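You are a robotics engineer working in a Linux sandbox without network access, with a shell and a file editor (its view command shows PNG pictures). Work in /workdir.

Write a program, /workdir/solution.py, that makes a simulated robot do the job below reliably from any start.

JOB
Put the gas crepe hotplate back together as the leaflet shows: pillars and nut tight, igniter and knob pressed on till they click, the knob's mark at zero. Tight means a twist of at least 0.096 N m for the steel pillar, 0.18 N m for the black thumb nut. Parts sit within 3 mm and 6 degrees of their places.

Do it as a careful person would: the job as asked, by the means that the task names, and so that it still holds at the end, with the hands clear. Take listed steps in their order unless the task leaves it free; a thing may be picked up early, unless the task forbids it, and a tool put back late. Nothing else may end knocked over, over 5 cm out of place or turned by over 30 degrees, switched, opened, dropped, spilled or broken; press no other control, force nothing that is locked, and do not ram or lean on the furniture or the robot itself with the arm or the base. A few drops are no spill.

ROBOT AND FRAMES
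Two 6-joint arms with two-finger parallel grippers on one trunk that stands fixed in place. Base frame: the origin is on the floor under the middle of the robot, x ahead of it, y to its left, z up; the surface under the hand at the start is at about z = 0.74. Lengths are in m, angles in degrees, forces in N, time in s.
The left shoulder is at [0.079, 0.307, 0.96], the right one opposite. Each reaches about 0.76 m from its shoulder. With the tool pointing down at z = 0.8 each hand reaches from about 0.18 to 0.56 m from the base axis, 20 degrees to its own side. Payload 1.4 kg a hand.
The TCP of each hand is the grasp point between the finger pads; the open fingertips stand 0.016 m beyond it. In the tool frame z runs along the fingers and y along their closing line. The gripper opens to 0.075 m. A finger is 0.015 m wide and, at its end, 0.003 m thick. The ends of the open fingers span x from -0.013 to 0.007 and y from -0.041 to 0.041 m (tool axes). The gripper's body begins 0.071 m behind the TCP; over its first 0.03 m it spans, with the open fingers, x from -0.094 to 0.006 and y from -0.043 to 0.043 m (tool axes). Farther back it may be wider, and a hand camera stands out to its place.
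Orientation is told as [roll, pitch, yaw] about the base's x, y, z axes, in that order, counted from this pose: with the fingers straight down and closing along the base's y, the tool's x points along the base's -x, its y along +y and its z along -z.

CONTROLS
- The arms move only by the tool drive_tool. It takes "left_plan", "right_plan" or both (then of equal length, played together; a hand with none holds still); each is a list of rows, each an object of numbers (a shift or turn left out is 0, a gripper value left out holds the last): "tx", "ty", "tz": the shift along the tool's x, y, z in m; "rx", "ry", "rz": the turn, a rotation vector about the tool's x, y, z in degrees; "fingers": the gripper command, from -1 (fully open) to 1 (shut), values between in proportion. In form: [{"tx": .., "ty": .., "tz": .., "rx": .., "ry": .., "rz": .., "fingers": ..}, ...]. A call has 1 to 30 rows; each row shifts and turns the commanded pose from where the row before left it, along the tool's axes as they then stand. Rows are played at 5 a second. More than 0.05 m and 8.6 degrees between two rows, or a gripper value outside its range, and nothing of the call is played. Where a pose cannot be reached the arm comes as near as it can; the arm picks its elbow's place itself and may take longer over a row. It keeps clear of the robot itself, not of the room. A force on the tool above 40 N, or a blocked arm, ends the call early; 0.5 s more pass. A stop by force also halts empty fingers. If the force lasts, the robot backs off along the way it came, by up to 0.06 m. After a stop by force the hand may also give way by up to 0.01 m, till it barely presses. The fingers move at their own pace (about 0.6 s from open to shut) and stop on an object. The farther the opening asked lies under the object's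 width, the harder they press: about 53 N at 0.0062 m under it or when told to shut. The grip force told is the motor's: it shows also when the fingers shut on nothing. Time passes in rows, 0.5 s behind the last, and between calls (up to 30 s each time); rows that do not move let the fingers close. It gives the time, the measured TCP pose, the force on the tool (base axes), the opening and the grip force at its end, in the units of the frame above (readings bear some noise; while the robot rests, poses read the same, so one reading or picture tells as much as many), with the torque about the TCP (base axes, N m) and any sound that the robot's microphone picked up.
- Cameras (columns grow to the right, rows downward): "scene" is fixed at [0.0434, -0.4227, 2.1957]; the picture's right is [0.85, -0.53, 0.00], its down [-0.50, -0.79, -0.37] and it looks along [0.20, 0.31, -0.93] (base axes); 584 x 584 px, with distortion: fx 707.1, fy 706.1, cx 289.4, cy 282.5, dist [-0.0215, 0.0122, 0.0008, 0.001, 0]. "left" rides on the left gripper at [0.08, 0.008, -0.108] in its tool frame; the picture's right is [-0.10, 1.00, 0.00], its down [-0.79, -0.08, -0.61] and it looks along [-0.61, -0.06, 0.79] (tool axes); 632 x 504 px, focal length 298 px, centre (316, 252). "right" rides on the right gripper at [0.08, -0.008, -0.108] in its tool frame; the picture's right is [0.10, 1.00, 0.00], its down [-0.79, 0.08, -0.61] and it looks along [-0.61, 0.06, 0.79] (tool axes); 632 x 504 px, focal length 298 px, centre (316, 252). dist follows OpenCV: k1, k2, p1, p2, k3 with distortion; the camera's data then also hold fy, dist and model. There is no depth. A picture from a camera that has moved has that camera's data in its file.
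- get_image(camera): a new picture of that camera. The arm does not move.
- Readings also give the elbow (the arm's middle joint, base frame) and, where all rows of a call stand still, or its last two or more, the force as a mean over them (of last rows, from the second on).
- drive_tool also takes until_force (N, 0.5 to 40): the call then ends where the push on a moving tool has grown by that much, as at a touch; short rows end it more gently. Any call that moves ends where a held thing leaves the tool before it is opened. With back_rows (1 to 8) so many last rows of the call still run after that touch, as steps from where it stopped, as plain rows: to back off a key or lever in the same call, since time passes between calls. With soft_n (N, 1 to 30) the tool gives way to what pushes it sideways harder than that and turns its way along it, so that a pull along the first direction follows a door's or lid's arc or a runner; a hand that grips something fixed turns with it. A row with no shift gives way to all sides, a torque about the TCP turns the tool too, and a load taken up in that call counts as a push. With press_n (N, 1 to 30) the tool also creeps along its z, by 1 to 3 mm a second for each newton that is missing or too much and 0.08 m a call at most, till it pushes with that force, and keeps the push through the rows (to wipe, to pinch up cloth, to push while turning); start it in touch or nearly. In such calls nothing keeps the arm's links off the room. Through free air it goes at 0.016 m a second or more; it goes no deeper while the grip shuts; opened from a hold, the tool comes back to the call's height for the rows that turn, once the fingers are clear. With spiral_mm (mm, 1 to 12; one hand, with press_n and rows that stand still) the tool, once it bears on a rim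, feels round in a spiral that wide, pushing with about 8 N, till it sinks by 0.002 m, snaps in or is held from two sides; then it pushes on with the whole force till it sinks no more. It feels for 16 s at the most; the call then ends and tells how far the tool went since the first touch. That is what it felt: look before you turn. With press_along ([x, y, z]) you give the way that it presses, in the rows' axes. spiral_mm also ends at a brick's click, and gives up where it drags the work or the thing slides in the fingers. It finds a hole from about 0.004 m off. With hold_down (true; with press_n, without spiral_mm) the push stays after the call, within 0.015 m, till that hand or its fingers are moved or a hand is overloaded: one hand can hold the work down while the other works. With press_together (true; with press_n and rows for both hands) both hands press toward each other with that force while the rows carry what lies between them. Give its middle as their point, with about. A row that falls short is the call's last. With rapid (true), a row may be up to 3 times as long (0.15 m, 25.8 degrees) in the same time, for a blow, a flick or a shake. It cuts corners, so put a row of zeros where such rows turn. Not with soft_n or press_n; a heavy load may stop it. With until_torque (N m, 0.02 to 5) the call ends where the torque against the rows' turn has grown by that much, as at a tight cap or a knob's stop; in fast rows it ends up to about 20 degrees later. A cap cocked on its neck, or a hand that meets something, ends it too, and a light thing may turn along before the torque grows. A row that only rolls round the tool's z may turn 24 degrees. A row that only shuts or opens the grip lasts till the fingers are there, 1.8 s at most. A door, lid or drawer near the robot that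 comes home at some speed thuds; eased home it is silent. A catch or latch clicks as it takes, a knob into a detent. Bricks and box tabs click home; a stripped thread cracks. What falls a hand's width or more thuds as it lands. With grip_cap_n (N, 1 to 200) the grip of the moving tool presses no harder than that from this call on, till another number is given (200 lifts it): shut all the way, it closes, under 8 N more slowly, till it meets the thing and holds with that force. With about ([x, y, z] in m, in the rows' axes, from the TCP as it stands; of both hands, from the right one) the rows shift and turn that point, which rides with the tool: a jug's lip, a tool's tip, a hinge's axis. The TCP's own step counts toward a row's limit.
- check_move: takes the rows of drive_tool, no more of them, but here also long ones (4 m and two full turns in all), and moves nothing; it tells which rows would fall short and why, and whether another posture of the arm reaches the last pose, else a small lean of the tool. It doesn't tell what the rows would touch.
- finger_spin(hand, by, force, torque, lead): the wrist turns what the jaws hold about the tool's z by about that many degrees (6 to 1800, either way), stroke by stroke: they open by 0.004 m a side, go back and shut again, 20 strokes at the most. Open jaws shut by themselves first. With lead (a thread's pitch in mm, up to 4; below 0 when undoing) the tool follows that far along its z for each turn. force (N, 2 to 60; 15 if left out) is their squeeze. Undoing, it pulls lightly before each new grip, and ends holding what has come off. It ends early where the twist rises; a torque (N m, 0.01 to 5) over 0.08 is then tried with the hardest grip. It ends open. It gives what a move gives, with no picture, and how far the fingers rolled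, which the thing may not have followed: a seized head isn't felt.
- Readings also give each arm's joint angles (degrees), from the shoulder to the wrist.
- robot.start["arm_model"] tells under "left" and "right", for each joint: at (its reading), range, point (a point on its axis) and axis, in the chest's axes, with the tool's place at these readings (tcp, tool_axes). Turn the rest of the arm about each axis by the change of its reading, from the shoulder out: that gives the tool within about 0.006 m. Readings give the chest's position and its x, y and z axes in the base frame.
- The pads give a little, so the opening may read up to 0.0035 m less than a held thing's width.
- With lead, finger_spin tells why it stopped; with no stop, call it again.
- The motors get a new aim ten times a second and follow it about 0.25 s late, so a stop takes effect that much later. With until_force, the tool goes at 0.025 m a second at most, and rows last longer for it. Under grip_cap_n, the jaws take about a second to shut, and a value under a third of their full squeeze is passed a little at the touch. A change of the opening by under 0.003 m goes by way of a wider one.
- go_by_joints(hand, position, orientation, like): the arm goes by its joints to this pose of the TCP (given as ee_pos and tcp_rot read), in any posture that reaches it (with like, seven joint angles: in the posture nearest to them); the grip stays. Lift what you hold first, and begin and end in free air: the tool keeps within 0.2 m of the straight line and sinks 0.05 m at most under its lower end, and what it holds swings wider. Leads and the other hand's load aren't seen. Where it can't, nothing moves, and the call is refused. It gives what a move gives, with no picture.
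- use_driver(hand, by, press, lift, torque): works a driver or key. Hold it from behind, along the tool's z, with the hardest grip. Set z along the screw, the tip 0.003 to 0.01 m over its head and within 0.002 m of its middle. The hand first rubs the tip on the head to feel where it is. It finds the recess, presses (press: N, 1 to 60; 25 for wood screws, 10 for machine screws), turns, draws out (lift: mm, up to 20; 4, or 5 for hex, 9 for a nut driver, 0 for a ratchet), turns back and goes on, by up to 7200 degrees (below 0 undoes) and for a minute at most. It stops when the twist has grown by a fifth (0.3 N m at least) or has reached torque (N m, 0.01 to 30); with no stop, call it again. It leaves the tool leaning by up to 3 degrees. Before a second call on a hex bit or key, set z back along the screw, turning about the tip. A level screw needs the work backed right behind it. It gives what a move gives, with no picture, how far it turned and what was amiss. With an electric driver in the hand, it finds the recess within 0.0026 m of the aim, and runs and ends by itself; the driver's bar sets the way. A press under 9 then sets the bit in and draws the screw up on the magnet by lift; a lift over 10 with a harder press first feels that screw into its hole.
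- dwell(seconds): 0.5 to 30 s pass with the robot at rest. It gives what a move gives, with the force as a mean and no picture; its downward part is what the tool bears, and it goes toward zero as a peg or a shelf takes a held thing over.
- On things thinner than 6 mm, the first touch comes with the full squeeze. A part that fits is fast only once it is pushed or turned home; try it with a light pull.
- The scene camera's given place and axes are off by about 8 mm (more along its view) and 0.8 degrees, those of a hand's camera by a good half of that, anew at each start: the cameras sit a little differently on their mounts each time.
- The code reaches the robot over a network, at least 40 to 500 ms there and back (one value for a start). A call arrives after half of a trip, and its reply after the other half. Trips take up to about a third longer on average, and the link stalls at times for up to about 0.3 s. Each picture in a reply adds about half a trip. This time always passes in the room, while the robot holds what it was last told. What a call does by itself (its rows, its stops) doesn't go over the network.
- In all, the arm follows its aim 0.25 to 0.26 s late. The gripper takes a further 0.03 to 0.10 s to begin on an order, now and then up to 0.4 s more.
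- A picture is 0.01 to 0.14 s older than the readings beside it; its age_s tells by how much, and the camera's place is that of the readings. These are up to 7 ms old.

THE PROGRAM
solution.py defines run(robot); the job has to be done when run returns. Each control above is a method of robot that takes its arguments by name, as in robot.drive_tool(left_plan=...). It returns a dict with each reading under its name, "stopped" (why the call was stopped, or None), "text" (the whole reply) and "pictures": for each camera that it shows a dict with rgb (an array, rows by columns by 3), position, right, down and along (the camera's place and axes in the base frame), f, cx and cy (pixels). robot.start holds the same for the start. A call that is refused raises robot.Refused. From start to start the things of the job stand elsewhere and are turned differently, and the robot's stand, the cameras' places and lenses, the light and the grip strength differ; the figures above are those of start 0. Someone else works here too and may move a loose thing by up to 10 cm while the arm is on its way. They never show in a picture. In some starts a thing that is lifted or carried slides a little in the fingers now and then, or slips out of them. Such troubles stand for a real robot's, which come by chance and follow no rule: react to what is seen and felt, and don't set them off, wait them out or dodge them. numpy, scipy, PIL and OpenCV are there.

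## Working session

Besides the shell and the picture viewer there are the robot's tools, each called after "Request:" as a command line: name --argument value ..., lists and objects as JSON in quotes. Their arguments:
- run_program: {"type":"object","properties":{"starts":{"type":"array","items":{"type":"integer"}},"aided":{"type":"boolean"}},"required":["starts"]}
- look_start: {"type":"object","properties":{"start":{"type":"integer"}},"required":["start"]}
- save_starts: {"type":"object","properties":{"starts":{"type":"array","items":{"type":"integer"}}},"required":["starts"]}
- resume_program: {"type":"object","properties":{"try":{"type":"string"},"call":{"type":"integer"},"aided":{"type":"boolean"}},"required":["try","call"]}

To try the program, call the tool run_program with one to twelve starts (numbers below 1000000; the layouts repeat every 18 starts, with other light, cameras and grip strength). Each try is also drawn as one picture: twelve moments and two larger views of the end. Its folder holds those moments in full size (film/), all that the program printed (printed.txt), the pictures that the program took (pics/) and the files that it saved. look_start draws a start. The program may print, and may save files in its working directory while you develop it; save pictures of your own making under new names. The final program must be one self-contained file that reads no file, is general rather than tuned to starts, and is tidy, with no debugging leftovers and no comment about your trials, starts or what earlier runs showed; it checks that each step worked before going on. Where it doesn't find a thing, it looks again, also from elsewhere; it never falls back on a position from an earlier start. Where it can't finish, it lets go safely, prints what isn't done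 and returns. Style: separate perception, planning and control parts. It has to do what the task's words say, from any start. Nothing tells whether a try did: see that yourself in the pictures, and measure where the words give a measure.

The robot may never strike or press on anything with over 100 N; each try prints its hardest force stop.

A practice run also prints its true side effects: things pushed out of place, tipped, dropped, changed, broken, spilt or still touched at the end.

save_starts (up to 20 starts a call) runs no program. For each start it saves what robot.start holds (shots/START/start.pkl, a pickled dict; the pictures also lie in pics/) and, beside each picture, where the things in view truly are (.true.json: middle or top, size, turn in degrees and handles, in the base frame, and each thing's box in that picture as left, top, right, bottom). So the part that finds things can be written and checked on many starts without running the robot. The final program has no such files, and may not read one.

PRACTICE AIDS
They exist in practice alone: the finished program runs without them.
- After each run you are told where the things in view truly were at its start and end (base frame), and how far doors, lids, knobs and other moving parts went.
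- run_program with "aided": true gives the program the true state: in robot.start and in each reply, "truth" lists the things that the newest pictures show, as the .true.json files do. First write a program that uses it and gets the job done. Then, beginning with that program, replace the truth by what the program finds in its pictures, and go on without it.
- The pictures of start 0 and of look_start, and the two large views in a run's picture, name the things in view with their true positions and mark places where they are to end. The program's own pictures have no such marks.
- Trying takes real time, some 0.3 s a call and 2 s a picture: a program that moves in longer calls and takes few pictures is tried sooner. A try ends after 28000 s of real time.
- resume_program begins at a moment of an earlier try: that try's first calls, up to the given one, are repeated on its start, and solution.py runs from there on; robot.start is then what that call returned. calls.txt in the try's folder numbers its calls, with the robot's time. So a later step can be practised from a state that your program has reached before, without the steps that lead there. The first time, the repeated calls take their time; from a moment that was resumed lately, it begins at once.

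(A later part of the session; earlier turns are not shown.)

```bash
cd /workdir; cat src/b_vision.py src/d_calib.py
```

```text
# ======================================================================================
# Perception: pictures, outlines and edge fitting
# ======================================================================================

def nearest_rotation(M):
    u, _, vt = np.linalg.svd(M)
    return u @ vt


def stated_mount(hand):
    """The hand camera in its tool frame, as the robot's data state it."""
    s = SIDE[hand]
    axes = np.array([[-0.0975 * s, 0.99525, 0.0], [-0.78715, -0.0771 * s, -0.612], [-0.6091, -0.0597 * s, 0.7909]])
    return Pose([0.0798, 0.00783 * s, -0.10836 + 0.00023 * s], nearest_rotation(axes.T))


MOUNT = {hand: stated_mount(hand) for hand in HANDS}

# Pictures are held as brightness, red minus blue, and red minus green. An edge style is a
# weight for each of these, and whether the weighted value must fall from inside to outside.
CHANNELS = np.array([[1 / 3, 1 / 3, 1 / 3], [1, 0, -1], [1, -1, 0]], np.float32)
ANY_EDGE = (1.0, 0.8, 0.8, 0)
HUE_EDGE = (0.25, 1.0, 1.0, 0)
BRIGHT_EDGE = (1.0, 0.0, 0.0, 1)
DARK_EDGE = (-1.0, 0.0, 0.0, 1)
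BRASS_EDGE = (-0.3, 1.0, 0.0, 1)
RED_EDGE = (-0.3, 0.0, 1.0, 1)
BLUE_EDGE = (0.0, -1.0, 0.0, 1)
BLUE_HOLE = (0.0, 1.0, 0.0, 1)
GREY_EDGE = (0.0, -1.0, -0.5, 1)


class View:
    """One hand-camera picture with the joint readings at which it was taken."""

    def __init__(self, picture, hand, opening):
        self.hand, self.opening = hand, opening
        self.rgb = np.asarray(picture["rgb"], np.uint8)
        self.height, self.width = self.rgb.shape[:2]
        self.f, self.centre = float(picture["f"]), np.array([picture["cx"], picture["cy"]], float) - 0.5
        axes = nearest_rotation(np.array([picture["right"], picture["down"], picture["along"]], float).T)
        self.camera = Pose(picture["position"], axes)
        self.q = inverse(hand, self.camera @ MOUNT[hand].inv())
        self.clear = np.ones((self.height, self.width), np.uint8)

    @functools.lru_cache(maxsize=7)
    def channels(self, width):
        """The picture's channels, blurred to suit edges that are sought within so many pixels."""
        image = cv2.transform(np.float32(self.rgb), CHANNELS)
        return cv2.GaussianBlur(image, (0, 0), 0.7 if width <= 1.5 else math.hypot(0.7, width / 3))

    def pixels(self, points):
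        """Pixels of points given in the camera's axes."""
        return points[..., :2] / np.maximum(points[..., 2:], 0.01) * self.f + self.centre

    def project(self, points):
        return self.pixels((np.asarray(points, float) - self.camera.p) @ self.camera.R)

    def rays(self, uv):
        xy = (np.asarray(uv, float) - self.centre) / self.f
        return np.concatenate([xy, np.ones_like(xy[..., :1])], -1) @ self.camera.R.T

    def on_level(self, uv, z):
        """Where the rays through these pixels meet the level plane at height z."""
        d = self.rays(uv)
        return self.camera.p + d * ((z - self.camera.p[2]) / np.minimum(d[..., 2:], -1e-3))

    def shows(self, uv):
        u, v = np.rint(uv[..., 0]).astype(int), np.rint(uv[..., 1]).astype(int)
        inside = (u > 1) & (v > 1) & (u < self.width - 2) & (v < self.height - 2)
        return inside & (self.clear[np.clip(v, 0, self.height - 1), np.clip(u, 0, self.width - 1)] > 0)

    def sample(self, uv, width=1):
        flat = np.ascontiguousarray(uv, np.float32).reshape(-1, 2)
        count = len(flat)
        flat = np.pad(flat, ((0, -count % 1024 if count else 1024), (0, 0))).reshape(-1, 1024, 2)
        values = cv2.remap(self.channels(max(width, 1.5)), flat, None, cv2.INTER_LINEAR, borderMode=cv2.BORDER_REPLICATE)
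        return values.reshape(-1, 3)[:count].reshape(*uv.shape[:-1], 3)

    def cover(self, points, margin=2):
        """Marks the hull of these points (camera axes) as hidden."""
        hull = cv2.convexHull(np.rint(np.clip(self.pixels(points), -3000, 3000)).astype(np.int32))
        cv2.fillConvexPoly(self.clear, hull, 0)
        cv2.polylines(self.clear, [hull], True, 0, 2 * margin + 1)


class Outline:
    """Edge samples of a shape: points, tangents, outward directions and edge styles."""

    def __init__(self, points, tangents, outward, style):
        self.points = np.asarray(points, float).reshape(-1, 3)
        self.tangents = np.broadcast_to(tangents, self.points.shape)
        self.outward = np.broadcast_to(outward, self.points.shape)
        self.style = np.broadcast_to(np.asarray(style, np.float32), (len(self.points), 4))

    def __add__(self, other):
        return Outline(*(np.concatenate(pair) for pair in zip(self.fields(), other.fields())))

    def __len__(self):
        return len(self.points)

    def fields(self):
        return self.points, self.tangents, self.outward, self.style

    def where(self, keep):
        return Outline(*(field[keep] for field in self.fields()))

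    def moved(self, pose):
        return Outline(pose.apply(self.points), self.tangents @ pose.R.T, self.outward @ pose.R.T, self.style)


def joined(outlines):
    return Outline(*(np.concatenate(fields) for fields in zip(*(o.fields() for o in outlines))))


def circle(radius, z, style, count, start=0.0, end=360.0, centre=(0.0, 0.0)):
    a = np.radians(start + (end - start) * (np.arange(count) + 0.5) / count)
    radial = np.stack([np.cos(a), np.sin(a), 0 * a], 1)
    return Outline(radial * radius + [centre[0], centre[1], z], np.cross(UP, radial), radial, style)


def segment(a, b, outward, style, count):
    a, b = np.asarray(a, float), np.asarray(b, float)
    t = (np.arange(count)[:, None] + 0.5) / count
    return Outline(a + (b - a) * t, unit(b - a), outward, style)


def polygon(corners, z, style, count):
    """A level polygon, its corners listed counter-clockwise."""
    corners = np.c_[corners, np.full(len(corners), z)]
    return joined([segment(a, b, np.cross(b - a, UP), style, count)
                   for a, b in zip(corners, np.roll(corners, -1, 0))])


def facing_arc(eye, radius, centre=(0.0, 0.0)):
    """Heading and half width of the side of an upright cylinder that the eye sees."""
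    d = eye[:2] - np.asarray(centre)
    return heading(d), math.degrees(math.acos(min(1.0, radius / max(length(d), 1e-6))))


def flanks(eye, radius, low, high, style, count, centre=(0.0, 0.0)):
    """The two straight silhouette lines of an upright cylinder."""
    toward, half = facing_arc(eye, radius, centre)
    lines = []
    for n in (bearing(toward - half), bearing(toward + half)):
        foot = n * radius + [centre[0], centre[1], 0]
        lines.append(segment(foot + UP * low, foot + UP * high, n, style, count))
    return joined(lines)


def rod(eye, a, b, radius, style, count):
    """The two silhouette lines of a thin round rod from a to b."""
    a, b = np.asarray(a, float), np.asarray(b, float)
    n = unit(np.cross(b - a, eye - a))
    return joined([segment(a + n * s * radius, b + n * s * radius, n * s, style, count) for s in (-1, 1)])


def edge_normals(view, outline):
    """Pixels and outward picture normals of an outline given in the camera's axes."""
    uv = view.pixels(outline.points)
    along = unit(view.pixels(outline.points + outline.tangents * 1e-4) - uv)
    normal = along[..., ::-1] * [1, -1]
    out = view.pixels(outline.points + unit(outline.outward) * 1e-4) - uv
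    return uv, normal * np.where((normal * out).sum(-1, keepdims=True) < 0, -1, 1)


def edge_strength(step, style):
    """Strength of colour steps (inside minus outside) for each sample's style."""
    weighted = step * style[..., :3]
    return np.where(style[..., 3] > 0, np.maximum(weighted.sum(-1), 0), np.sqrt((weighted ** 2).sum(-1)))


class Edges:
    """Edges found in a view beside the samples of an outline."""

    def __init__(self, view, outline, to_camera, reach):
        seen = outline.moved(to_camera)
        uv, normal = edge_normals(view, seen)
        keep = view.shows(uv) & (seen.points[:, 2] > 0.02)
        uv, normal, style = uv[keep], normal[keep], outline.style[keep]
        steps = np.arange(-reach - 1, reach + 1.01, 0.5)
        line = uv[:, None] + normal[:, None] * steps[:, None]
        side = (normal[:, ::-1] * [1, -1])[:, None] * 1.2
        profile = (view.sample(line) + view.sample(line + side) + view.sample(line - side)) / 3
        strength = edge_strength(profile[:, :-2] - profile[:, 2:], style[:, None]) * view.shows(line[:, 1:-1])
        inner = strength[:, 1:-1]
        peaks = inner * (inner >= strength[:, :-2]) * (inner >= strength[:, 2:])
        best = np.argmax(peaks * np.exp(-0.7 * (steps[2:-2] / reach) ** 2), 1)
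        rows = np.arange(len(uv))
        before, at, after = (strength[rows, best + k] for k in range(3))
        offset = steps[2:-2][best] + 0.25 * np.clip((before - after) / np.minimum(before - 2 * at + after, -1e-6), -1, 1)
        self.view, self.kept = view, keep
        self.points, self.normal = outline.points[keep], normal
        self.found = uv + normal * offset[:, None]
        self.weight = np.clip((peaks[rows, best] - 1.5) / 5.0, 0, 1)

    def misses(self, to_camera):
        return ((self.view.pixels(to_camera.apply(self.points)) - self.found) * self.normal).sum(1)

    def support(self, to_camera, within=1.0):
        """How many samples lie on a clear edge."""
        return float((self.weight * (np.abs(self.misses(to_camera)) < within)).sum())


def fit_edges(sights, x, mean, spread, reaches, noise=0.6):
    """Fits parameters x so that outlines lie on the edges of their views.

    A sight is (view, outline for an eye, camera-from-shape pose for parameters). The prior is
    mean and spread. Returns the parameters, the information of the edges alone, and the number
    of samples that agree and that were in sight."""
    x, spread = np.array(x, float), np.asarray(spread, float)
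    prior = np.diag(1 / spread ** 2)
    for reach in reaches:
        found = [(Edges(view, outline(place(x).inv().p), place(x), reach), place) for view, outline, place in sights]
        weight = np.concatenate([edges.weight for edges, _ in found])

        def misses(at):
            return np.concatenate([edges.misses(place(at)) for edges, place in found])

        r = misses(x)
        J = np.stack([(misses(x + step) - r) / 0.01 for step in np.eye(len(x)) * 0.01], 1)
        dx = np.zeros(len(x))
        for scale in np.geomspace(reach / 1.5, max(reach / 6, 0.45), 6):
            w = weight / (1 + ((r + J @ dx) / scale) ** 2) ** 2 / max(noise, scale) ** 2
            information = J.T @ (J * w[:, None])
            dx = -np.linalg.solve(information + prior, J.T @ (w * r) + prior @ (x - mean))
        x = x + dx
    agree = sum(edges.support(place(x)) for edges, place in found)
    return x, information, agree, len(weight)


def edge_score(view, uv, normal, style, width, full):
    """For each sample, 0 to 1: is there an edge within about width pixels? NaN where hidden."""
    step = view.sample(uv - normal * width, width) - view.sample(uv + normal * width, width)
    return np.where(view.shows(uv), np.minimum(edge_strength(step, style) / full, 1), np.nan)


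def placement_scores(view, outline, poses, width, unseen=0.3, full=14.0):
    """Mean edge score of an outline at each of many camera-from-shape poses."""
    R, p = np.array([pose.R for pose in poses]), np.array([pose.p for pose in poses])
    seen = SimpleNamespace(points=outline.points @ R.transpose(0, 2, 1) + p[:, None],
                           tangents=outline.tangents @ R.transpose(0, 2, 1),
                           outward=outline.outward @ R.transpose(0, 2, 1))
    uv, normal = edge_normals(view, seen)
    return np.nan_to_num(edge_score(view, uv, normal, outline.style, width, full), nan=unseen).mean(1)

# ======================================================================================
# Perception: calibration of arms and cameras, and the pose of the hotplate's body
# ======================================================================================

NOMINAL_TABLE = 0.74
ARM_SPREAD = [0.7, 0.4, 0.5, 2.4, 2.4, 2.5, 7.0, 3.0, 0.2, 0.2]
MOUNT_SPREAD = [4.0, 3.0, 5.0, 0.4, 0.4, 0.3]
PICTURE_SPREAD = np.array([0.55, 0.6, 0.4, 0.11, 0.11, 0.12])


class Calibration:
    """Least-squares estimate of each arm's errors and camera mount, of the table's
    height, and of the body's place. The body gets new unknowns whenever it may have moved.
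    Lengths in the state are in mm, angles in degrees."""

    SLOT = {"left": 0, "right": 16}
    TABLE = 32

    def __init__(self):
        self.x = np.zeros(33)
        self.terms = []
        self.covariance = None
        self.body_slot = None
        self.bare = True
        spread = np.r_[ARM_SPREAD, MOUNT_SPREAD, ARM_SPREAD, MOUNT_SPREAD, 2.0]
        self.add(np.arange(33), lambda x: x / spread)

    def add(self, slots, residual):
        self.terms.append(SimpleNamespace(slots=np.asarray(slots), residual=residual, J=None, r=None))
        self.solve()

    def solve(self, afresh=False):
        """One Gauss-Newton step; terms keep their linearisation unless afresh."""
        H, b = np.zeros((len(self.x),) * 2), np.zeros(len(self.x))
        for term in self.terms:
            x = self.x[term.slots]
            if term.J is None or afresh:
                r = term.residual(x)
                term.J = np.stack([(term.residual(x + d) - r) / 0.01 for d in np.eye(len(x)) * 0.01], 1)
                term.r = r - term.J @ x
            H[np.ix_(term.slots, term.slots)] += term.J.T @ term.J
            b[term.slots] += term.J.T @ term.r
        self.covariance = np.linalg.inv(H)
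        self.x = -self.covariance @ b

    def arm_state(self, hand):
        return self.x[self.SLOT[hand]:self.SLOT[hand] + 16]

    def linkage(self, hand, drift=Pose()):
        return Linkage(hand, self.arm_state(hand)[:10], drift)

    def mount(self, hand):
        return MOUNT[hand].nudged(self.arm_state(hand)[10:])

    @property
    def table(self):
        return NOMINAL_TABLE + self.x[self.TABLE] / 1000

    @staticmethod
    def body_pose(table, place):
        return Pose([place[0] / 1000, place[1] / 1000, NOMINAL_TABLE + table / 1000], rot_z(place[2]))

    @property
    def body(self):
        return self.body_pose(self.x[self.TABLE], self.x[self.body_slot:self.body_slot + 3])

    def put_body(self, pose, shift, turn):
        """The body now stands near this pose, within shift mm and turn degrees."""
        mean = np.array([pose.p[0] * 1000, pose.p[1] * 1000, pose.yaw])
        self.body_slot = len(self.x)
        self.x = np.r_[self.x, mean]
        self.add(self.body_slot + np.arange(3), lambda x: (x - mean) / [shift, shift, turn])

    def loosen_body(self, shift, turn):
        """The body may have been nudged by about shift mm and turn degrees."""
        old, self.body_slot = self.body_slot, len(self.x)
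        self.x = np.r_[self.x, self.x[old:old + 3]]
        self.add(np.r_[old:old + 3, self.body_slot:self.body_slot + 3],
                 lambda x: (x[3:] - x[:3]) / [shift, shift, turn])

    def place_view(self, view):
        """Gives the view its calibrated camera pose and masks the robot's own parts."""
        view.mount = self.mount(view.hand)
        view.camera = self.linkage(view.hand).pose(view.q) @ view.mount
        view.clear[:] = 1
        cover_gripper(view, view.mount)
        cover_deck(view)
        return view

    def learn_mount(self, views):
        """Measures where the camera sits from the fingers' outline in views of one empty hand."""
        hand = views[0].hand
        for view in views:
            view.clear[:] = 1
        sights = [(view, lambda eye, w=view.opening: finger_outline(w), lambda x: MOUNT[hand].nudged(x).inv())
                  for view in views]
        guesses = [[x, y, z, 0, 0, 0] for x, y, z in itertools.product((-4, 4), (-3, 3), (-6, 6))]
        fits = [fit_edges(sights[:2], guess, 0, MOUNT_SPREAD, (16, 10, 6, 4, 2)) for guess in guesses]
        x, information, agree, count = fit_edges(sights, max(fits, key=lambda f: f[2])[0], 0, MOUNT_SPREAD, (4, 3, 2))
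        if agree > 0.6 * count:
            weights = self.weights(information, np.array([0.6, 0.4, 0.6, 0.3, 0.3, 0.2]))
            self.add(self.SLOT[hand] + np.arange(10, 16), lambda mount: weights @ (mount - x))
        for view in views:
            self.place_view(view)
        return agree > 0.6 * count

    @staticmethod
    def weights(information, noise):
        covariance = np.linalg.inv(information + np.eye(6) * 1e-4) + np.diag(noise ** 2)
        return np.linalg.cholesky(np.linalg.inv(covariance)).T

    def view_slots(self, hand):
        return np.r_[self.SLOT[hand]:self.SLOT[hand] + 16, self.TABLE, self.body_slot:self.body_slot + 3]

    def camera_on_body(self, hand, q, x):
        """The camera in the body's frame, drawn back to the stated TCP so that turns pivot there."""
        camera = Linkage(hand, x[:10]).pose(q) @ MOUNT[hand].nudged(x[10:16])
        return self.body_pose(x[16], x[17:]).inv() @ camera @ MOUNT[hand].inv()

    def expectation(self, view):
        """Where the view's camera should be on the body, and the covariance of that."""
        slots = self.view_slots(view.hand)
        x = self.x[slots]
        expected = self.camera_on_body(view.hand, view.q, x)
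        J = np.stack([self.camera_on_body(view.hand, view.q, x + d).minus(expected) / 0.01
                      for d in np.eye(len(x)) * 0.01], 1)
        return expected, J @ self.covariance[np.ix_(slots, slots)] @ J.T + np.diag(PICTURE_SPREAD ** 2)

    def sight_body(self, view, learn=True, slack=0.0):
        """Fits the body in a view and corrects the view's camera pose. Tells whether it fitted.

        Slack is an extra uncertainty, in mm and half as many degrees, as under a load."""
        hand = view.hand
        expected, covariance = self.expectation(view)
        root = np.linalg.cholesky(covariance + np.diag([1, 1, 1, 0.25, 0.25, 0.25]) * slack ** 2)

        def place(z):
            return (expected.nudged(root @ z) @ MOUNT[hand]).inv()

        def pan(eye):
            return pan_outline(eye, self.bare)

        def whole(eye):
            return pan(eye) + box_outline(eye)

        z, unit_spread = np.zeros(6), np.full(6, 1.5)
        rim = rim_outline().points[::10]
        doubt = max(np.abs(view.pixels(place(d).apply(rim)) - view.pixels(place(z).apply(rim))).mean() for d in np.eye(6))
        if doubt > 2.0:
            z = self.search_body(view, place, pan, doubt)
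        z, information, agree, count = fit_edges([(view, whole, place)], z, 0, unit_spread, (4, 3, 2, 2), 0.5)
        if agree < max(25 if self.bare else 13, 0.45 * count) or length(z) > 7:
            return False
        measured = expected.nudged(root @ z)
        if learn:
            inverse_root = np.linalg.inv(root)
            weights = self.weights(inverse_root.T @ information @ inverse_root, PICTURE_SPREAD)
            q = view.q
            self.add(self.view_slots(hand), lambda x: weights @ self.camera_on_body(hand, q, x).minus(measured))
        view.camera = self.body @ measured @ MOUNT[hand]
        return True

    @staticmethod
    def search_body(view, place, pan, doubt):
        """A wide search: first the round pan, then its turn from the red box."""
        guesses = np.random.default_rng(0).normal(size=(int(np.clip(doubt ** 2 * 6, 100, 2500)), 6)) * 1.3
        eye = place(np.zeros(6)).inv().p
        width = 4 if doubt > 6 else 2
        scores = placement_scores(view, pan(eye) + box_outline(eye), [place(z) for z in guesses], width)
        reaches = (12, 8, 5, 3) if doubt > 6 else (6, 4, 3)
        fits = [fit_edges([(view, pan, place)], guesses[i], 0, np.full(6, 1.5), reaches) for i in np.argsort(-scores)[:4]]
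        z, information = max(fits, key=lambda f: f[2] - 0.2 * f[0] @ f[0])[:2]
        loosest = np.linalg.eigh(information)[1][:, 0]
        turns = [z + loosest * (t - z @ loosest) for t in np.linspace(-4, 4, 81)]
        box = box_outline(place(z).inv().p)
        scores = placement_scores(view, box, [place(t) for t in turns], 1.5) - np.linspace(-4, 4, 81) ** 2 * 0.004
        return turns[int(np.argmax(scores))]
```

```bash
cd /workdir; cat src/e_parts.py; cat dev/rec.py dev/exE.py dev/mode.py dev/notes.py dev/common.py dev/load.py
```

```text
# ======================================================================================
# Perception: the parts' shapes and their places on the body
# ======================================================================================

def corner_distance(*gaps):
    """Signed distance to a solid, from the signed gaps along its perpendicular directions."""
    return np.sqrt(sum(np.maximum(gap, 0) ** 2 for gap in gaps)) + np.minimum(np.maximum.reduce(gaps), 0)


class Drum:
    """An upright cylinder, or a tube if it has a bore."""

    def __init__(self, radius, low, high, centre=(0.0, 0.0), bore=None):
        self.radius, self.low, self.high, self.centre, self.bore = radius, low, high, np.array(centre[:2]), bore
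        self.extent = length(self.centre) + radius
        self.corners = np.array([bearing(a) * radius + [*self.centre, z] for a in range(0, 360, 15) for z in (low, high)])

    def distance(self, points):
        r = np.hypot(points[..., 0] - self.centre[0], points[..., 1] - self.centre[1])
        across = r - self.radius if self.bore is None else np.maximum(r - self.radius, self.bore - r)
        return corner_distance(across, np.maximum(self.low - points[..., 2], points[..., 2] - self.high))


class Block:
    """A box between two corners, turned about the frame's origin."""

    def __init__(self, first, second, R=np.eye(3)):
        self.middle, self.half, self.R = np.add(first, second) / 2, np.abs(np.subtract(first, second)) / 2, R
        self.corners = np.array(list(itertools.product(*zip(first, second)))) @ R.T
        self.high, self.extent = self.corners[:, 2].max(), np.linalg.norm(self.corners[:, :2], axis=1).max()

    def distance(self, points):
        return corner_distance(*np.moveaxis(np.abs(points @ self.R - self.middle) - self.half, -1, 0))


def lathe_outline(profile, eye, style, spacing, face=None):
    """Silhouette of a convex turned shape; with a face style, also the near edge of its end face."""
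    toward, away = heading(eye), length(eye[:2])
    corners = [(0.0, profile[0][1]), *profile, (0.0, profile[-1][1])]
    halves, parts = [], []

    def arc(radius, z, first, last, edge):
        count = round(math.radians(abs(last - first)) * radius / spacing)
        return circle(radius, z, edge, count, toward + first, toward + last)

    for (r0, z0), (r1, z1) in zip(corners, corners[1:]):
        cosine = (r0 * (z1 - z0) - (r0 - r1) * (eye[2] - z0)) / max((z1 - z0) * away, 1e-12)
        halves.append(math.degrees(math.acos(min(1.0, max(-1.0, cosine)))))
        if abs(cosine) < 1:
            count = round(min(math.hypot(r1 - r0, z1 - z0) / spacing, 12))
            parts += [segment(n * r0 + UP * z0, n * r1 + UP * z1, n * (z1 - z0) + UP * (r0 - r1), style, count)
                      for n in (bearing(toward - halves[-1]), bearing(toward + halves[-1]))]
    for (radius, z), below, above in zip(profile, halves, halves[1:]):
        parts += [arc(radius, z, below, above, style), arc(radius, z, -above, -below, style)]
    if face is not None and halves[-1] == 180:
        parts.append(arc(*profile[-1], -min(halves[-2], 80), min(halves[-2], 80), face))
    return joined(parts)


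def hidden_by(solids, points, eye):
    """Which points lie behind these solids, seen from the eye."""
    along = points + unit(eye - points) * np.r_[0.0015, 0.003, np.arange(0.005, 0.13, 0.004)][:, None, None]
    return np.any([(solid.distance(along) < -0.0004).any(0) for solid in solids], 0)


def millimetres(*pairs):
    return [(r / 1000, z / 1000) for r, z in pairs]


class Kind:
    """A kind of thing. Its frame stands in the middle of its foot, z along its axis.

    Repeat is the turn after which it looks the same, or 0 if it is round."""

    def __init__(self, name, solids, repeat=0, **facts):
        self.name, self.solids, self.repeat = name, solids, repeat
        self.radius, self.height = max(s.extent for s in solids), max(s.high for s in solids)
        self.__dict__.update(facts)


class Turned(Kind):
    """A small round part, given by its profile."""

    def __init__(self, name, profile, paint, style, face=None, extra=(), **facts):
        self.profile, self.style, self.face = millimetres(*profile), style, face
        self.body_height = self.profile[-1][1]
        super().__init__(name, [Drum(max(r for r, _ in self.profile), 0.0, self.body_height), *extra],
                         paint=paint, level=self.body_height - 0.003, **facts)

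    def outline(self, eye):
        return lathe_outline(self.profile, eye, self.style, self.radius / 5, self.face)


def shield_outline(eye):
    toward = heading(eye)
    parts = [circle(0.080, 0.0175, BLUE_EDGE, 40, toward + 75, toward + 285), circle(0.0068, 0.003, BLUE_HOLE, 12),
             circle(0.0795, 0.0175, ANY_EDGE, 20, toward - 60, toward + 60), circle(0.077, 0.0036, ANY_EDGE, 16, toward + 130, toward + 230)]
    if length(eye[:2]) > 0.08 + 0.25 * eye[2]:
        parts.append(circle(0.076, 0.0005, BLUE_EDGE, 16, toward - 45, toward + 45))
    return joined(parts)


NOZZLE_CIRCLE, HUB_RADIUS, HUB_TOP, BOSS_TOP, SPIGOT_TOP = 0.059, 0.018, 0.018, 0.012, 0.021
NOZZLES = [bearing(a) * NOZZLE_CIRCLE for a in range(0, 360, 60)]


def burner_outline(eye):
    parts = [circle(HUB_RADIUS, HUB_TOP, ANY_EDGE, 24), polygon([n[:2] * 0.115 for n in NOZZLES], HUB_TOP, DARK_EDGE, 2)]
    for nozzle in NOZZLES:
        spoke = Pose(nozzle, rot_z(heading(nozzle)))
        seen_from = spoke.inv().apply(eye)
        parts.append(lathe_outline([(0.012, 0.0), (0.012, BOSS_TOP)], seen_from, HUE_EDGE, 0.005, ANY_EDGE).moved(spoke))
        parts.append(circle(0.0053, SPIGOT_TOP, ANY_EDGE, 6).moved(spoke))
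        for y in (-0.0058, 0.0058):
            z = 0.001 if seen_from[1] / y > 1 else 0.0095
            parts.append(segment((-0.038, y, z), (-0.014, y, z), (0, y, 0), HUE_EDGE, 4).moved(spoke))
    outline = joined(parts)
    return outline.where(~hidden_by(BURNER.solids, outline.points, eye))


PLATE_RADIUS, PLATE_TOP, HANDLE_LEG = 0.1202, 0.009, 0.0217
HANDLES = [Pose(R=rot_z(turn)) @ Pose([0.0, 0.1218, 0.0408], rot_x(-10.5)) for turn in (0, 180)]


def handles_outline(eye):
    rods = [((-0.015, 0, 0), (0.015, 0, 0))] + [((x, 0, -0.006), (x, 0, -0.03)) for x in (-HANDLE_LEG, HANDLE_LEG)]
    return joined([rod(eye, *handle.apply(ends), 0.0027, ANY_EDGE, 6) for handle in HANDLES for ends in rods])


def plate_outline(eye):
    return lathe_outline([(PLATE_RADIUS, 0.0), (PLATE_RADIUS, PLATE_TOP)], eye, DARK_EDGE, 0.007) + handles_outline(eye)


BOARD_TOP = 0.012


def board_outline(eye):
    return polygon([(-0.028, -0.1), (0.028, -0.1), (0.028, 0.1), (-0.028, 0.1)], BOARD_TOP, ANY_EDGE, 14)


def leaflet_outline(eye):
    sides = [segment((0.003, y, 0.005), (0.04, y, 0.073), (0, y, 0), GREY_EDGE, 10) for y in (-0.209, 0.209)]
    return joined([segment((-0.002, -0.2, 0.0), (-0.002, 0.2, 0.0), (-1, 0, 0), GREY_EDGE, 40), *sides])


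def mark_outline(eye):
    return polygon([(0.0021, -0.002), (0.0159, -0.002), (0.0159, 0.002), (0.0021, 0.002)], 0.0223, BRIGHT_EDGE, 7).where(
        np.r_[0:7, 14:21, 24])


def knob_outline(eye):
    return Turned.outline(KNOB, eye) + mark_outline(eye)


def ends_outline(kind, eye):
    """What tells the two ends of a long part apart: the taper of its top and the hole in its foot."""
    outline = lathe_outline(kind.profile, eye, ANY_EDGE, 0.001)
    outline = outline.where(np.abs(outline.points[:, 2] - kind.body_height / 2) > kind.body_height / 2 - 0.0045)
    if -eye[2] > 0.3 * length(eye):
        outline += circle(0.0033, 0.0, ANY_EDGE, 20)
    return outline + flanks(eye, 0.0009, 0.053, 0.059, ANY_EDGE, 8) if kind is IGNITER else outline


def igniter_outline(eye):
    return Turned.outline(IGNITER, eye) + flanks(eye, 0.0009, 0.054, 0.059, ANY_EDGE, 2)


PILLAR = Turned("steel pillar", [(8.2, 0), (8.8, 1), (8.85, 64), (7, 68)], "white", ANY_EDGE, GREY_EDGE)
IGNITER = Turned("white igniter", [(8, 0), (8, 48), (4.5, 52)], "white", ANY_EDGE, extra=[Drum(0.001, 0.052, 0.059)],
                 outline=igniter_outline)
SLEEVE = Turned("copper sleeve", [(12, 0), (12.4, 1), (12.4, 19), (11.5, 20)], "copper", RED_EDGE)
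NUT = Turned("black thumb nut", [(10.3, 0), (13.4, 5.8), (13.5, 16)], "glossy black", DARK_EDGE)
CAP = Turned("brass flame cap", [(12.6, 0.7), (12.75, 13.4), (11.1, 15.8)], "brass", BRASS_EDGE, BRIGHT_EDGE)
KNOB = Turned("gas knob", [(17.8, 0), (16.7, 20.7), (15.5, 22)], "glossy black", DARK_EDGE, repeat=360, outline=knob_outline)
POST = Turned("centre post", [(6, 0), (6, 40)], "brass", BRASS_EDGE)
SHIELD = Kind("blue drip shield", [Drum(0.08, 0.0, 0.018, bore=0.078), Drum(0.078, 0.0, 0.002)],
              paint="blue", level=0.001, outline=shield_outline)
BURNER = Kind("star burner", [Drum(HUB_RADIUS, 0.0, HUB_TOP)]
              + [Block((-0.05, -0.0058, 0.001), (0.05, 0.0058, 0.0098), rot_z(yaw)) for yaw in (0, 60, 120)]
              + [Drum(0.012, 0.0, BOSS_TOP, n) for n in NOZZLES] + [Drum(0.0057, 0.0, SPIGOT_TOP, n) for n in NOZZLES],
              repeat=60, paint="grey", level=0.008, outline=burner_outline)
PLATE = Kind("baking plate", [Drum(PLATE_RADIUS, 0.0, PLATE_TOP)]
             + [Block((-0.025, 0.112, 0.0), (0.025, 0.126, 0.044), rot_z(yaw)) for yaw in (0, 180)],
             repeat=180, paint="black", level=0.006, outline=plate_outline)
BOARD = Kind("peg board", [Block((-0.028, -0.1, 0.0), (0.028, 0.1, BOARD_TOP)), Block((-0.004, -0.08, 0.0), (0.004, 0.08, 0.021))],
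             repeat=180, paint="beech", level=0.011, outline=board_outline)
LEAFLET = Kind("leaflet", [Block((0.0, -0.21, 0.0), (0.012, 0.21, 0.3), rot_y(29))],
               repeat=360, paint="grey", level=0.003, outline=leaflet_outline)
BODY = Kind("hotplate body", [Drum(PAN_RADIUS, 0.0, PAN_RIM, bore=PAN_WALL), Drum(PAN_RADIUS, 0.0, PAN_FLOOR),
                              Drum(0.006, PAN_FLOOR, HEX_TOP), Drum(0.003, HEX_TOP, POST_TOP),
                              Block((-BOX_FRONT, -BOX_HALF_WIDTH, 0.0), (-0.11, BOX_HALF_WIDTH, BOX_TOP)),
                              Drum(0.0035, BOX_TOP, SPINDLE_TOP, SPINDLE)]
            + [Drum(0.004, PAN_FLOOR, PIN_TOP, bearing(a) * STUD_CIRCLE) for a in (*STUD_HEADINGS, PIN_HEADING)], repeat=360)


class Thing:
    """A thing of some kind at a pose in the base frame."""

    def __init__(self, kind, pose):
        self.kind, self.pose = kind, pose
        self.seat, self.fast, self.screwed, self.setbacks = None, False, 0.0, 0

    @property
    def middle(self):
        return self.pose.apply(UP * self.kind.height / 2)

    def distance(self, points):
        local = self.pose.inv().apply(points)
        return np.min([solid.distance(local) for solid in self.kind.solids], 0)

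    def blot_out(self, view):
        """Marks the thing's place in a view as hidden."""
        for solid in self.kind.solids:
            corners = (view.camera.inv() @ self.pose).apply(solid.corners)
            if corners[:, 2].min() > 0.01:
                view.cover(corners, 3)

    def reversed(self):
        """The same thing end for end."""
        return Thing(self.kind, self.pose @ Pose(UP * self.kind.body_height, rot_x(180)))


# Where the parts sit, in the body's frame.
SEATS = {PILLAR: [Pose(bearing(a) * STUD_CIRCLE + UP * PAN_FLOOR) for a in STUD_HEADINGS],
         IGNITER: [Pose(bearing(PIN_HEADING) * STUD_CIRCLE + UP * PAN_FLOOR)],
         SHIELD: [Pose(UP * PAN_FLOOR)], SLEEVE: [Pose(UP * 0.0435)], BURNER: [Pose(UP * 0.0635, rot_z(30))], NUT: [Pose(UP * 0.082)],
         CAP: [Pose(bearing(a) * NOZZLE_CIRCLE + UP * 0.0755) for a in (30, -30, 90, -90, 150, -150)],
         PLATE: [Pose(UP * 0.101)], KNOB: [Pose([*SPINDLE, BOX_TOP], rot_z(180))]}
import pickle, time as _time, os
class Rec:
    """development wrapper: logs every call and reply; can replay the calls of an earlier try first"""
    def __init__(s,robot,replay=None,upto=0):
        s._r=robot; s.start=robot.start; s.Refused=robot.Refused; s._f=open('log.pkl','wb'); s.n=0; s.t=0; s.truth=[]; s.old=[]; s.upto=upto
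        if replay:
            with open(replay,'rb') as f:
                while True:
                    try: e=pickle.load(f)
                    except Exception: break
                    if e[1]!='note' and e[0]<=upto: s.old.append(e)
            for e in s.old:
                for c in e[3]['pictures'].values(): c['rgb']=cv2.imdecode(c['rgb'],1)
            s.start=s.old[0][3]
        s._put('start',{},s.start)
    def _put(s,name,kw,r):
        s.t=r.get('time_s',s.t); s.truth=r.get('truth',s.truth)
        r=dict(r); r.pop('arm_model',None)
        r['pictures']={c:{**p,'rgb':cv2.imencode('.png',p['rgb'])[1]} for c,p in r.get('pictures',{}).items()}
        pickle.dump((s.n,name,kw,r,_time.time()),s._f); s._f.flush()
    def note(s,**kw): s._put('note',kw,{})
    def __getattr__(s,name):
        f=getattr(s._r,name)
        def g(**kw):
            s.n+=1
            if s.n<=s.upto:
                e=s.old[s.n]; assert e[1]==name,(s.n,e[1],name)
                s._put(name,e[2],e[3])
                if 'refused' in e[3]: raise s.Refused(e[3]['refused'])
                return e[3]
            try: r=f(**kw)
            except s.Refused as e: s._put(name,kw,{'refused':str(e)}); raise
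            s._put(name,kw,r); return r
        return g
np.set_printoptions(precision=1,suppress=True,linewidth=200)
DBG=SimpleNamespace(robot=None,f=None,k=0,truth=[],skip=[],loose=[],failed=[],limit=2700)
def dbg(*a,view=None,things=()):
    tag=''
    if view is not None:
        DBG.k+=1; tag='#%d'%DBG.k
        im=cv2.resize(view.rgb.astype(np.uint8),None,fx=2,fy=2,interpolation=cv2.INTER_CUBIC)
        for t in things:
            uv=view.project(t.pose.apply(t.kind.outline(t.pose.inv().apply(view.camera.p)).points))
            for u,ok in zip(uv,view.shows(uv)):
                if np.abs(u).max()<3000: cv2.circle(im,tuple(int(x) for x in np.rint(((u+.5)*2-.5)*8)),8,(0,255,0) if ok else (255,0,255),-1,cv2.LINE_AA,3)
        os.makedirs('dbg',exist_ok=True); cv2.imwrite('dbg/%03d.jpg'%DBG.k,im[...,::-1],[1,88])
        DBG.robot.note(k=DBG.k,tag=a[0],camera=(view.camera.p,view.camera.R),mount=(view.mount.p,view.mount.R),things=[(t.kind.name,t.pose.p,t.pose.R) for t in things])
    print(DBG.robot.n,'%.0fs'%DBG.robot.t,*[np.round(np.array(x,float),2).tolist() if isinstance(x,list) else x for x in a],tag,file=DBG.f,flush=True)
def tru(bench,thing):
    """estimate minus truth (mm), both relative to the body"""
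    T=DBG.robot.truth; B=[t for t in T if t['name']=='hotplate body'] or [t for t in DBG.robot.start.get('truth',[]) if t['name']=='hotplate body']
    L=[t for t in T if t['name']==thing.kind.name]
    if not B or not L: return ''
    R=rot_z(B[0]['yaw']+90); b=bench.calibration.body
    shift=b.p-(np.r_[B[0]['centre'][:2],.74]+R@[.0205,0,0])
    t=min(L,key=lambda t:length(np.array(t['centre'])+shift-thing.middle))
    return 'tru %s T%d Y%d z%.0f'%((thing.middle-shift-t['centre'])*1000,t['tilt'],t['yaw'],t['foot_top_z'][0]*1000-740)
def dev_plan(job):
    b=job.bench; B=b.calibration.body
    dbg('survey',len(b.things),'table %.1f'%(b.table*1000),B.p*1000,'%.1f'%B.yaw,' '.join('%s %.2f'%(t.kind.name.split()[-1][:3],t.merit) for t in b.things))
    pickle.dump((B.p,B.R,[(t.kind.name,t.pose.p,t.pose.R,t.merit) for t in b.things],b.border,b.calibration.x),open('found.pkl','wb'))
    MODE(B)
def run(robot):
    import traceback
    robot=DBG.robot=Rec(robot); DBG.f=open('trace.txt','w'); job=Job(robot)
    try: job.work(); print("done",robot.t,DBG.failed)
    except Exception as e: dbg(traceback.format_exc()); print('FAIL',robot.t,repr(e))
def MODE(B): pass
from common import *
KN={k.name:k for k in set(INVENTORY)}
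def notes(run,want):
    """(tag,k,view,thing) of the fits that a try logged"""
    pics={};w={'left':.075,'right':.075};last=None
    for n,name,kw,r,t in load(run,False):
        for h in HANDS: w[h]=r.get(h+'_width',w[h])
        if name=='get_image': last=(kw['camera'],r['pictures'][kw['camera']],w[kw['camera']])
        if name=='note' and kw.get('things') and want(kw['tag'],kw['things'][0][0]):
            h,p,op=last; p=dict(p); p['rgb']=cv2.imdecode(p['rgb'],1); v=View(p,h,op)
            v.camera,v.mount=Pose(*kw['camera']),Pose(*kw['mount']); cover_gripper(v,v.mount)
            t=kw['things'][0]; yield kw['tag'],kw['k'],v,Thing(KN[t[0]],Pose(t[1],t[2]))
import sys,glob
for _f in ['head.py']+sorted(x.split('/')[-1] for x in glob.glob('/workdir/src/[a-y]_*.py')):
    exec(compile(open('/workdir/src/'+_f).read(),'/workdir/src/'+_f,'exec'))
from load import load
np.set_printoptions(precision=4,suppress=True,linewidth=170)
def views(run):
    V=[];w={'left':.075,'right':.075}
    for n,name,kw,r,t in load(run):
        for h in HANDS: w[h]=r.get(h+'_width',w[h])
        if name!='get_image' or kw['camera']=='scene': continue
        h=kw['camera']; v=View(r['pictures'][h],h,w[h]); v.n=n; v.truth=r.get('truth'); V.append(v)
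    return V
def draw(v,items,s=2,box=None):
    im=cv2.resize(v.rgb.astype(np.uint8),None,fx=s,fy=s,interpolation=cv2.INTER_CUBIC)
    for uv,col in items:
        for u in np.reshape(uv,(-1,2)):
            if np.abs(u).max()<3000: cv2.circle(im,tuple(np.rint(((u+.5)*s-.5)*8).astype(int)),8,col,-1,cv2.LINE_AA,3)
    if box is not None: im=im[int(box[1]*s):int(box[3]*s),int(box[0]*s):int(box[2]*s)]
    return im
def tile(ims,cols,path='/workdir/view/a.png'):
    h=max(i.shape[0] for i in ims);w=max(i.shape[1] for i in ims)
    ims=[np.pad(i,((0,h-i.shape[0]),(0,w-i.shape[1]),(0,0))) for i in ims]
    while len(ims)%cols: ims.append(ims[0]*0)
    cv2.imwrite(path,np.vstack([np.hstack(ims[i:i+cols]) for i in range(0,len(ims),cols)])[...,::-1])
def ortho_img(v,pose,x0,x1,y0,y1,z,res=.00025):
    """top view: rows = +x downward, cols = +y"""
    X,Y=np.meshgrid(np.arange(x0,x1,res),np.arange(y0,y1,res),indexing='ij')
    return cv2.remap(v.rgb,np.float32(v.project(pose.apply(np.stack([X,Y,0*X+z],-1)))),None,1)
def plot(curves,xr,yr,size=200):
    im=np.full((size,size,3),255,np.uint8); f=lambda x,y:np.c_[(np.array(x)-xr[0])/(xr[1]-xr[0])*size,(yr[1]-np.array(y))/(yr[1]-yr[0])*size].astype(np.int32)
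    cv2.rectangle(im,(0,0),(size-1,size-1),(0,0,0))
    for x,y,c in curves: cv2.polylines(im,[f(x,y)],False,c,1,cv2.LINE_AA)
    return im
def calibrated(run,hands=('left',),count=5):
    V=views(run); C=Calibration(); first=True
    for h in hands:
        W=[v for v in V if v.hand==h][:count]; C.learn_mount(W)
        if first: C.put_body(Pose(find_red_box(W[0],C.table)+[.145,0,0]),15,6); first=False
        for v in W: C.place_view(v); C.sight_body(v); C.solve(True)
    return C
def find_red_box(v,t): return max(red_patches(v,t),key=lambda p:-abs(p[1]))
def dbg(*a,**k): print(*[np.round(np.array(x,float),2).tolist() if isinstance(x,list) else x for x in a])
import pickle,cv2,glob,numpy as np
def load(run,pics=True):
    p=sorted(glob.glob(f'/workdir/runs/{run}/log.pkl') or glob.glob(f'/workdir/runs/{run}*/log.pkl'))[0]; out=[]
    with open(p,'rb') as f:
        while True:
            try: n,name,kw,r,t=pickle.load(f)
            except Exception: break
            if pics:
                for c in r['pictures'].values(): c['rgb']=cv2.imdecode(c['rgb'],1)
            out.append((n,name,kw,r,t))
    return out
```

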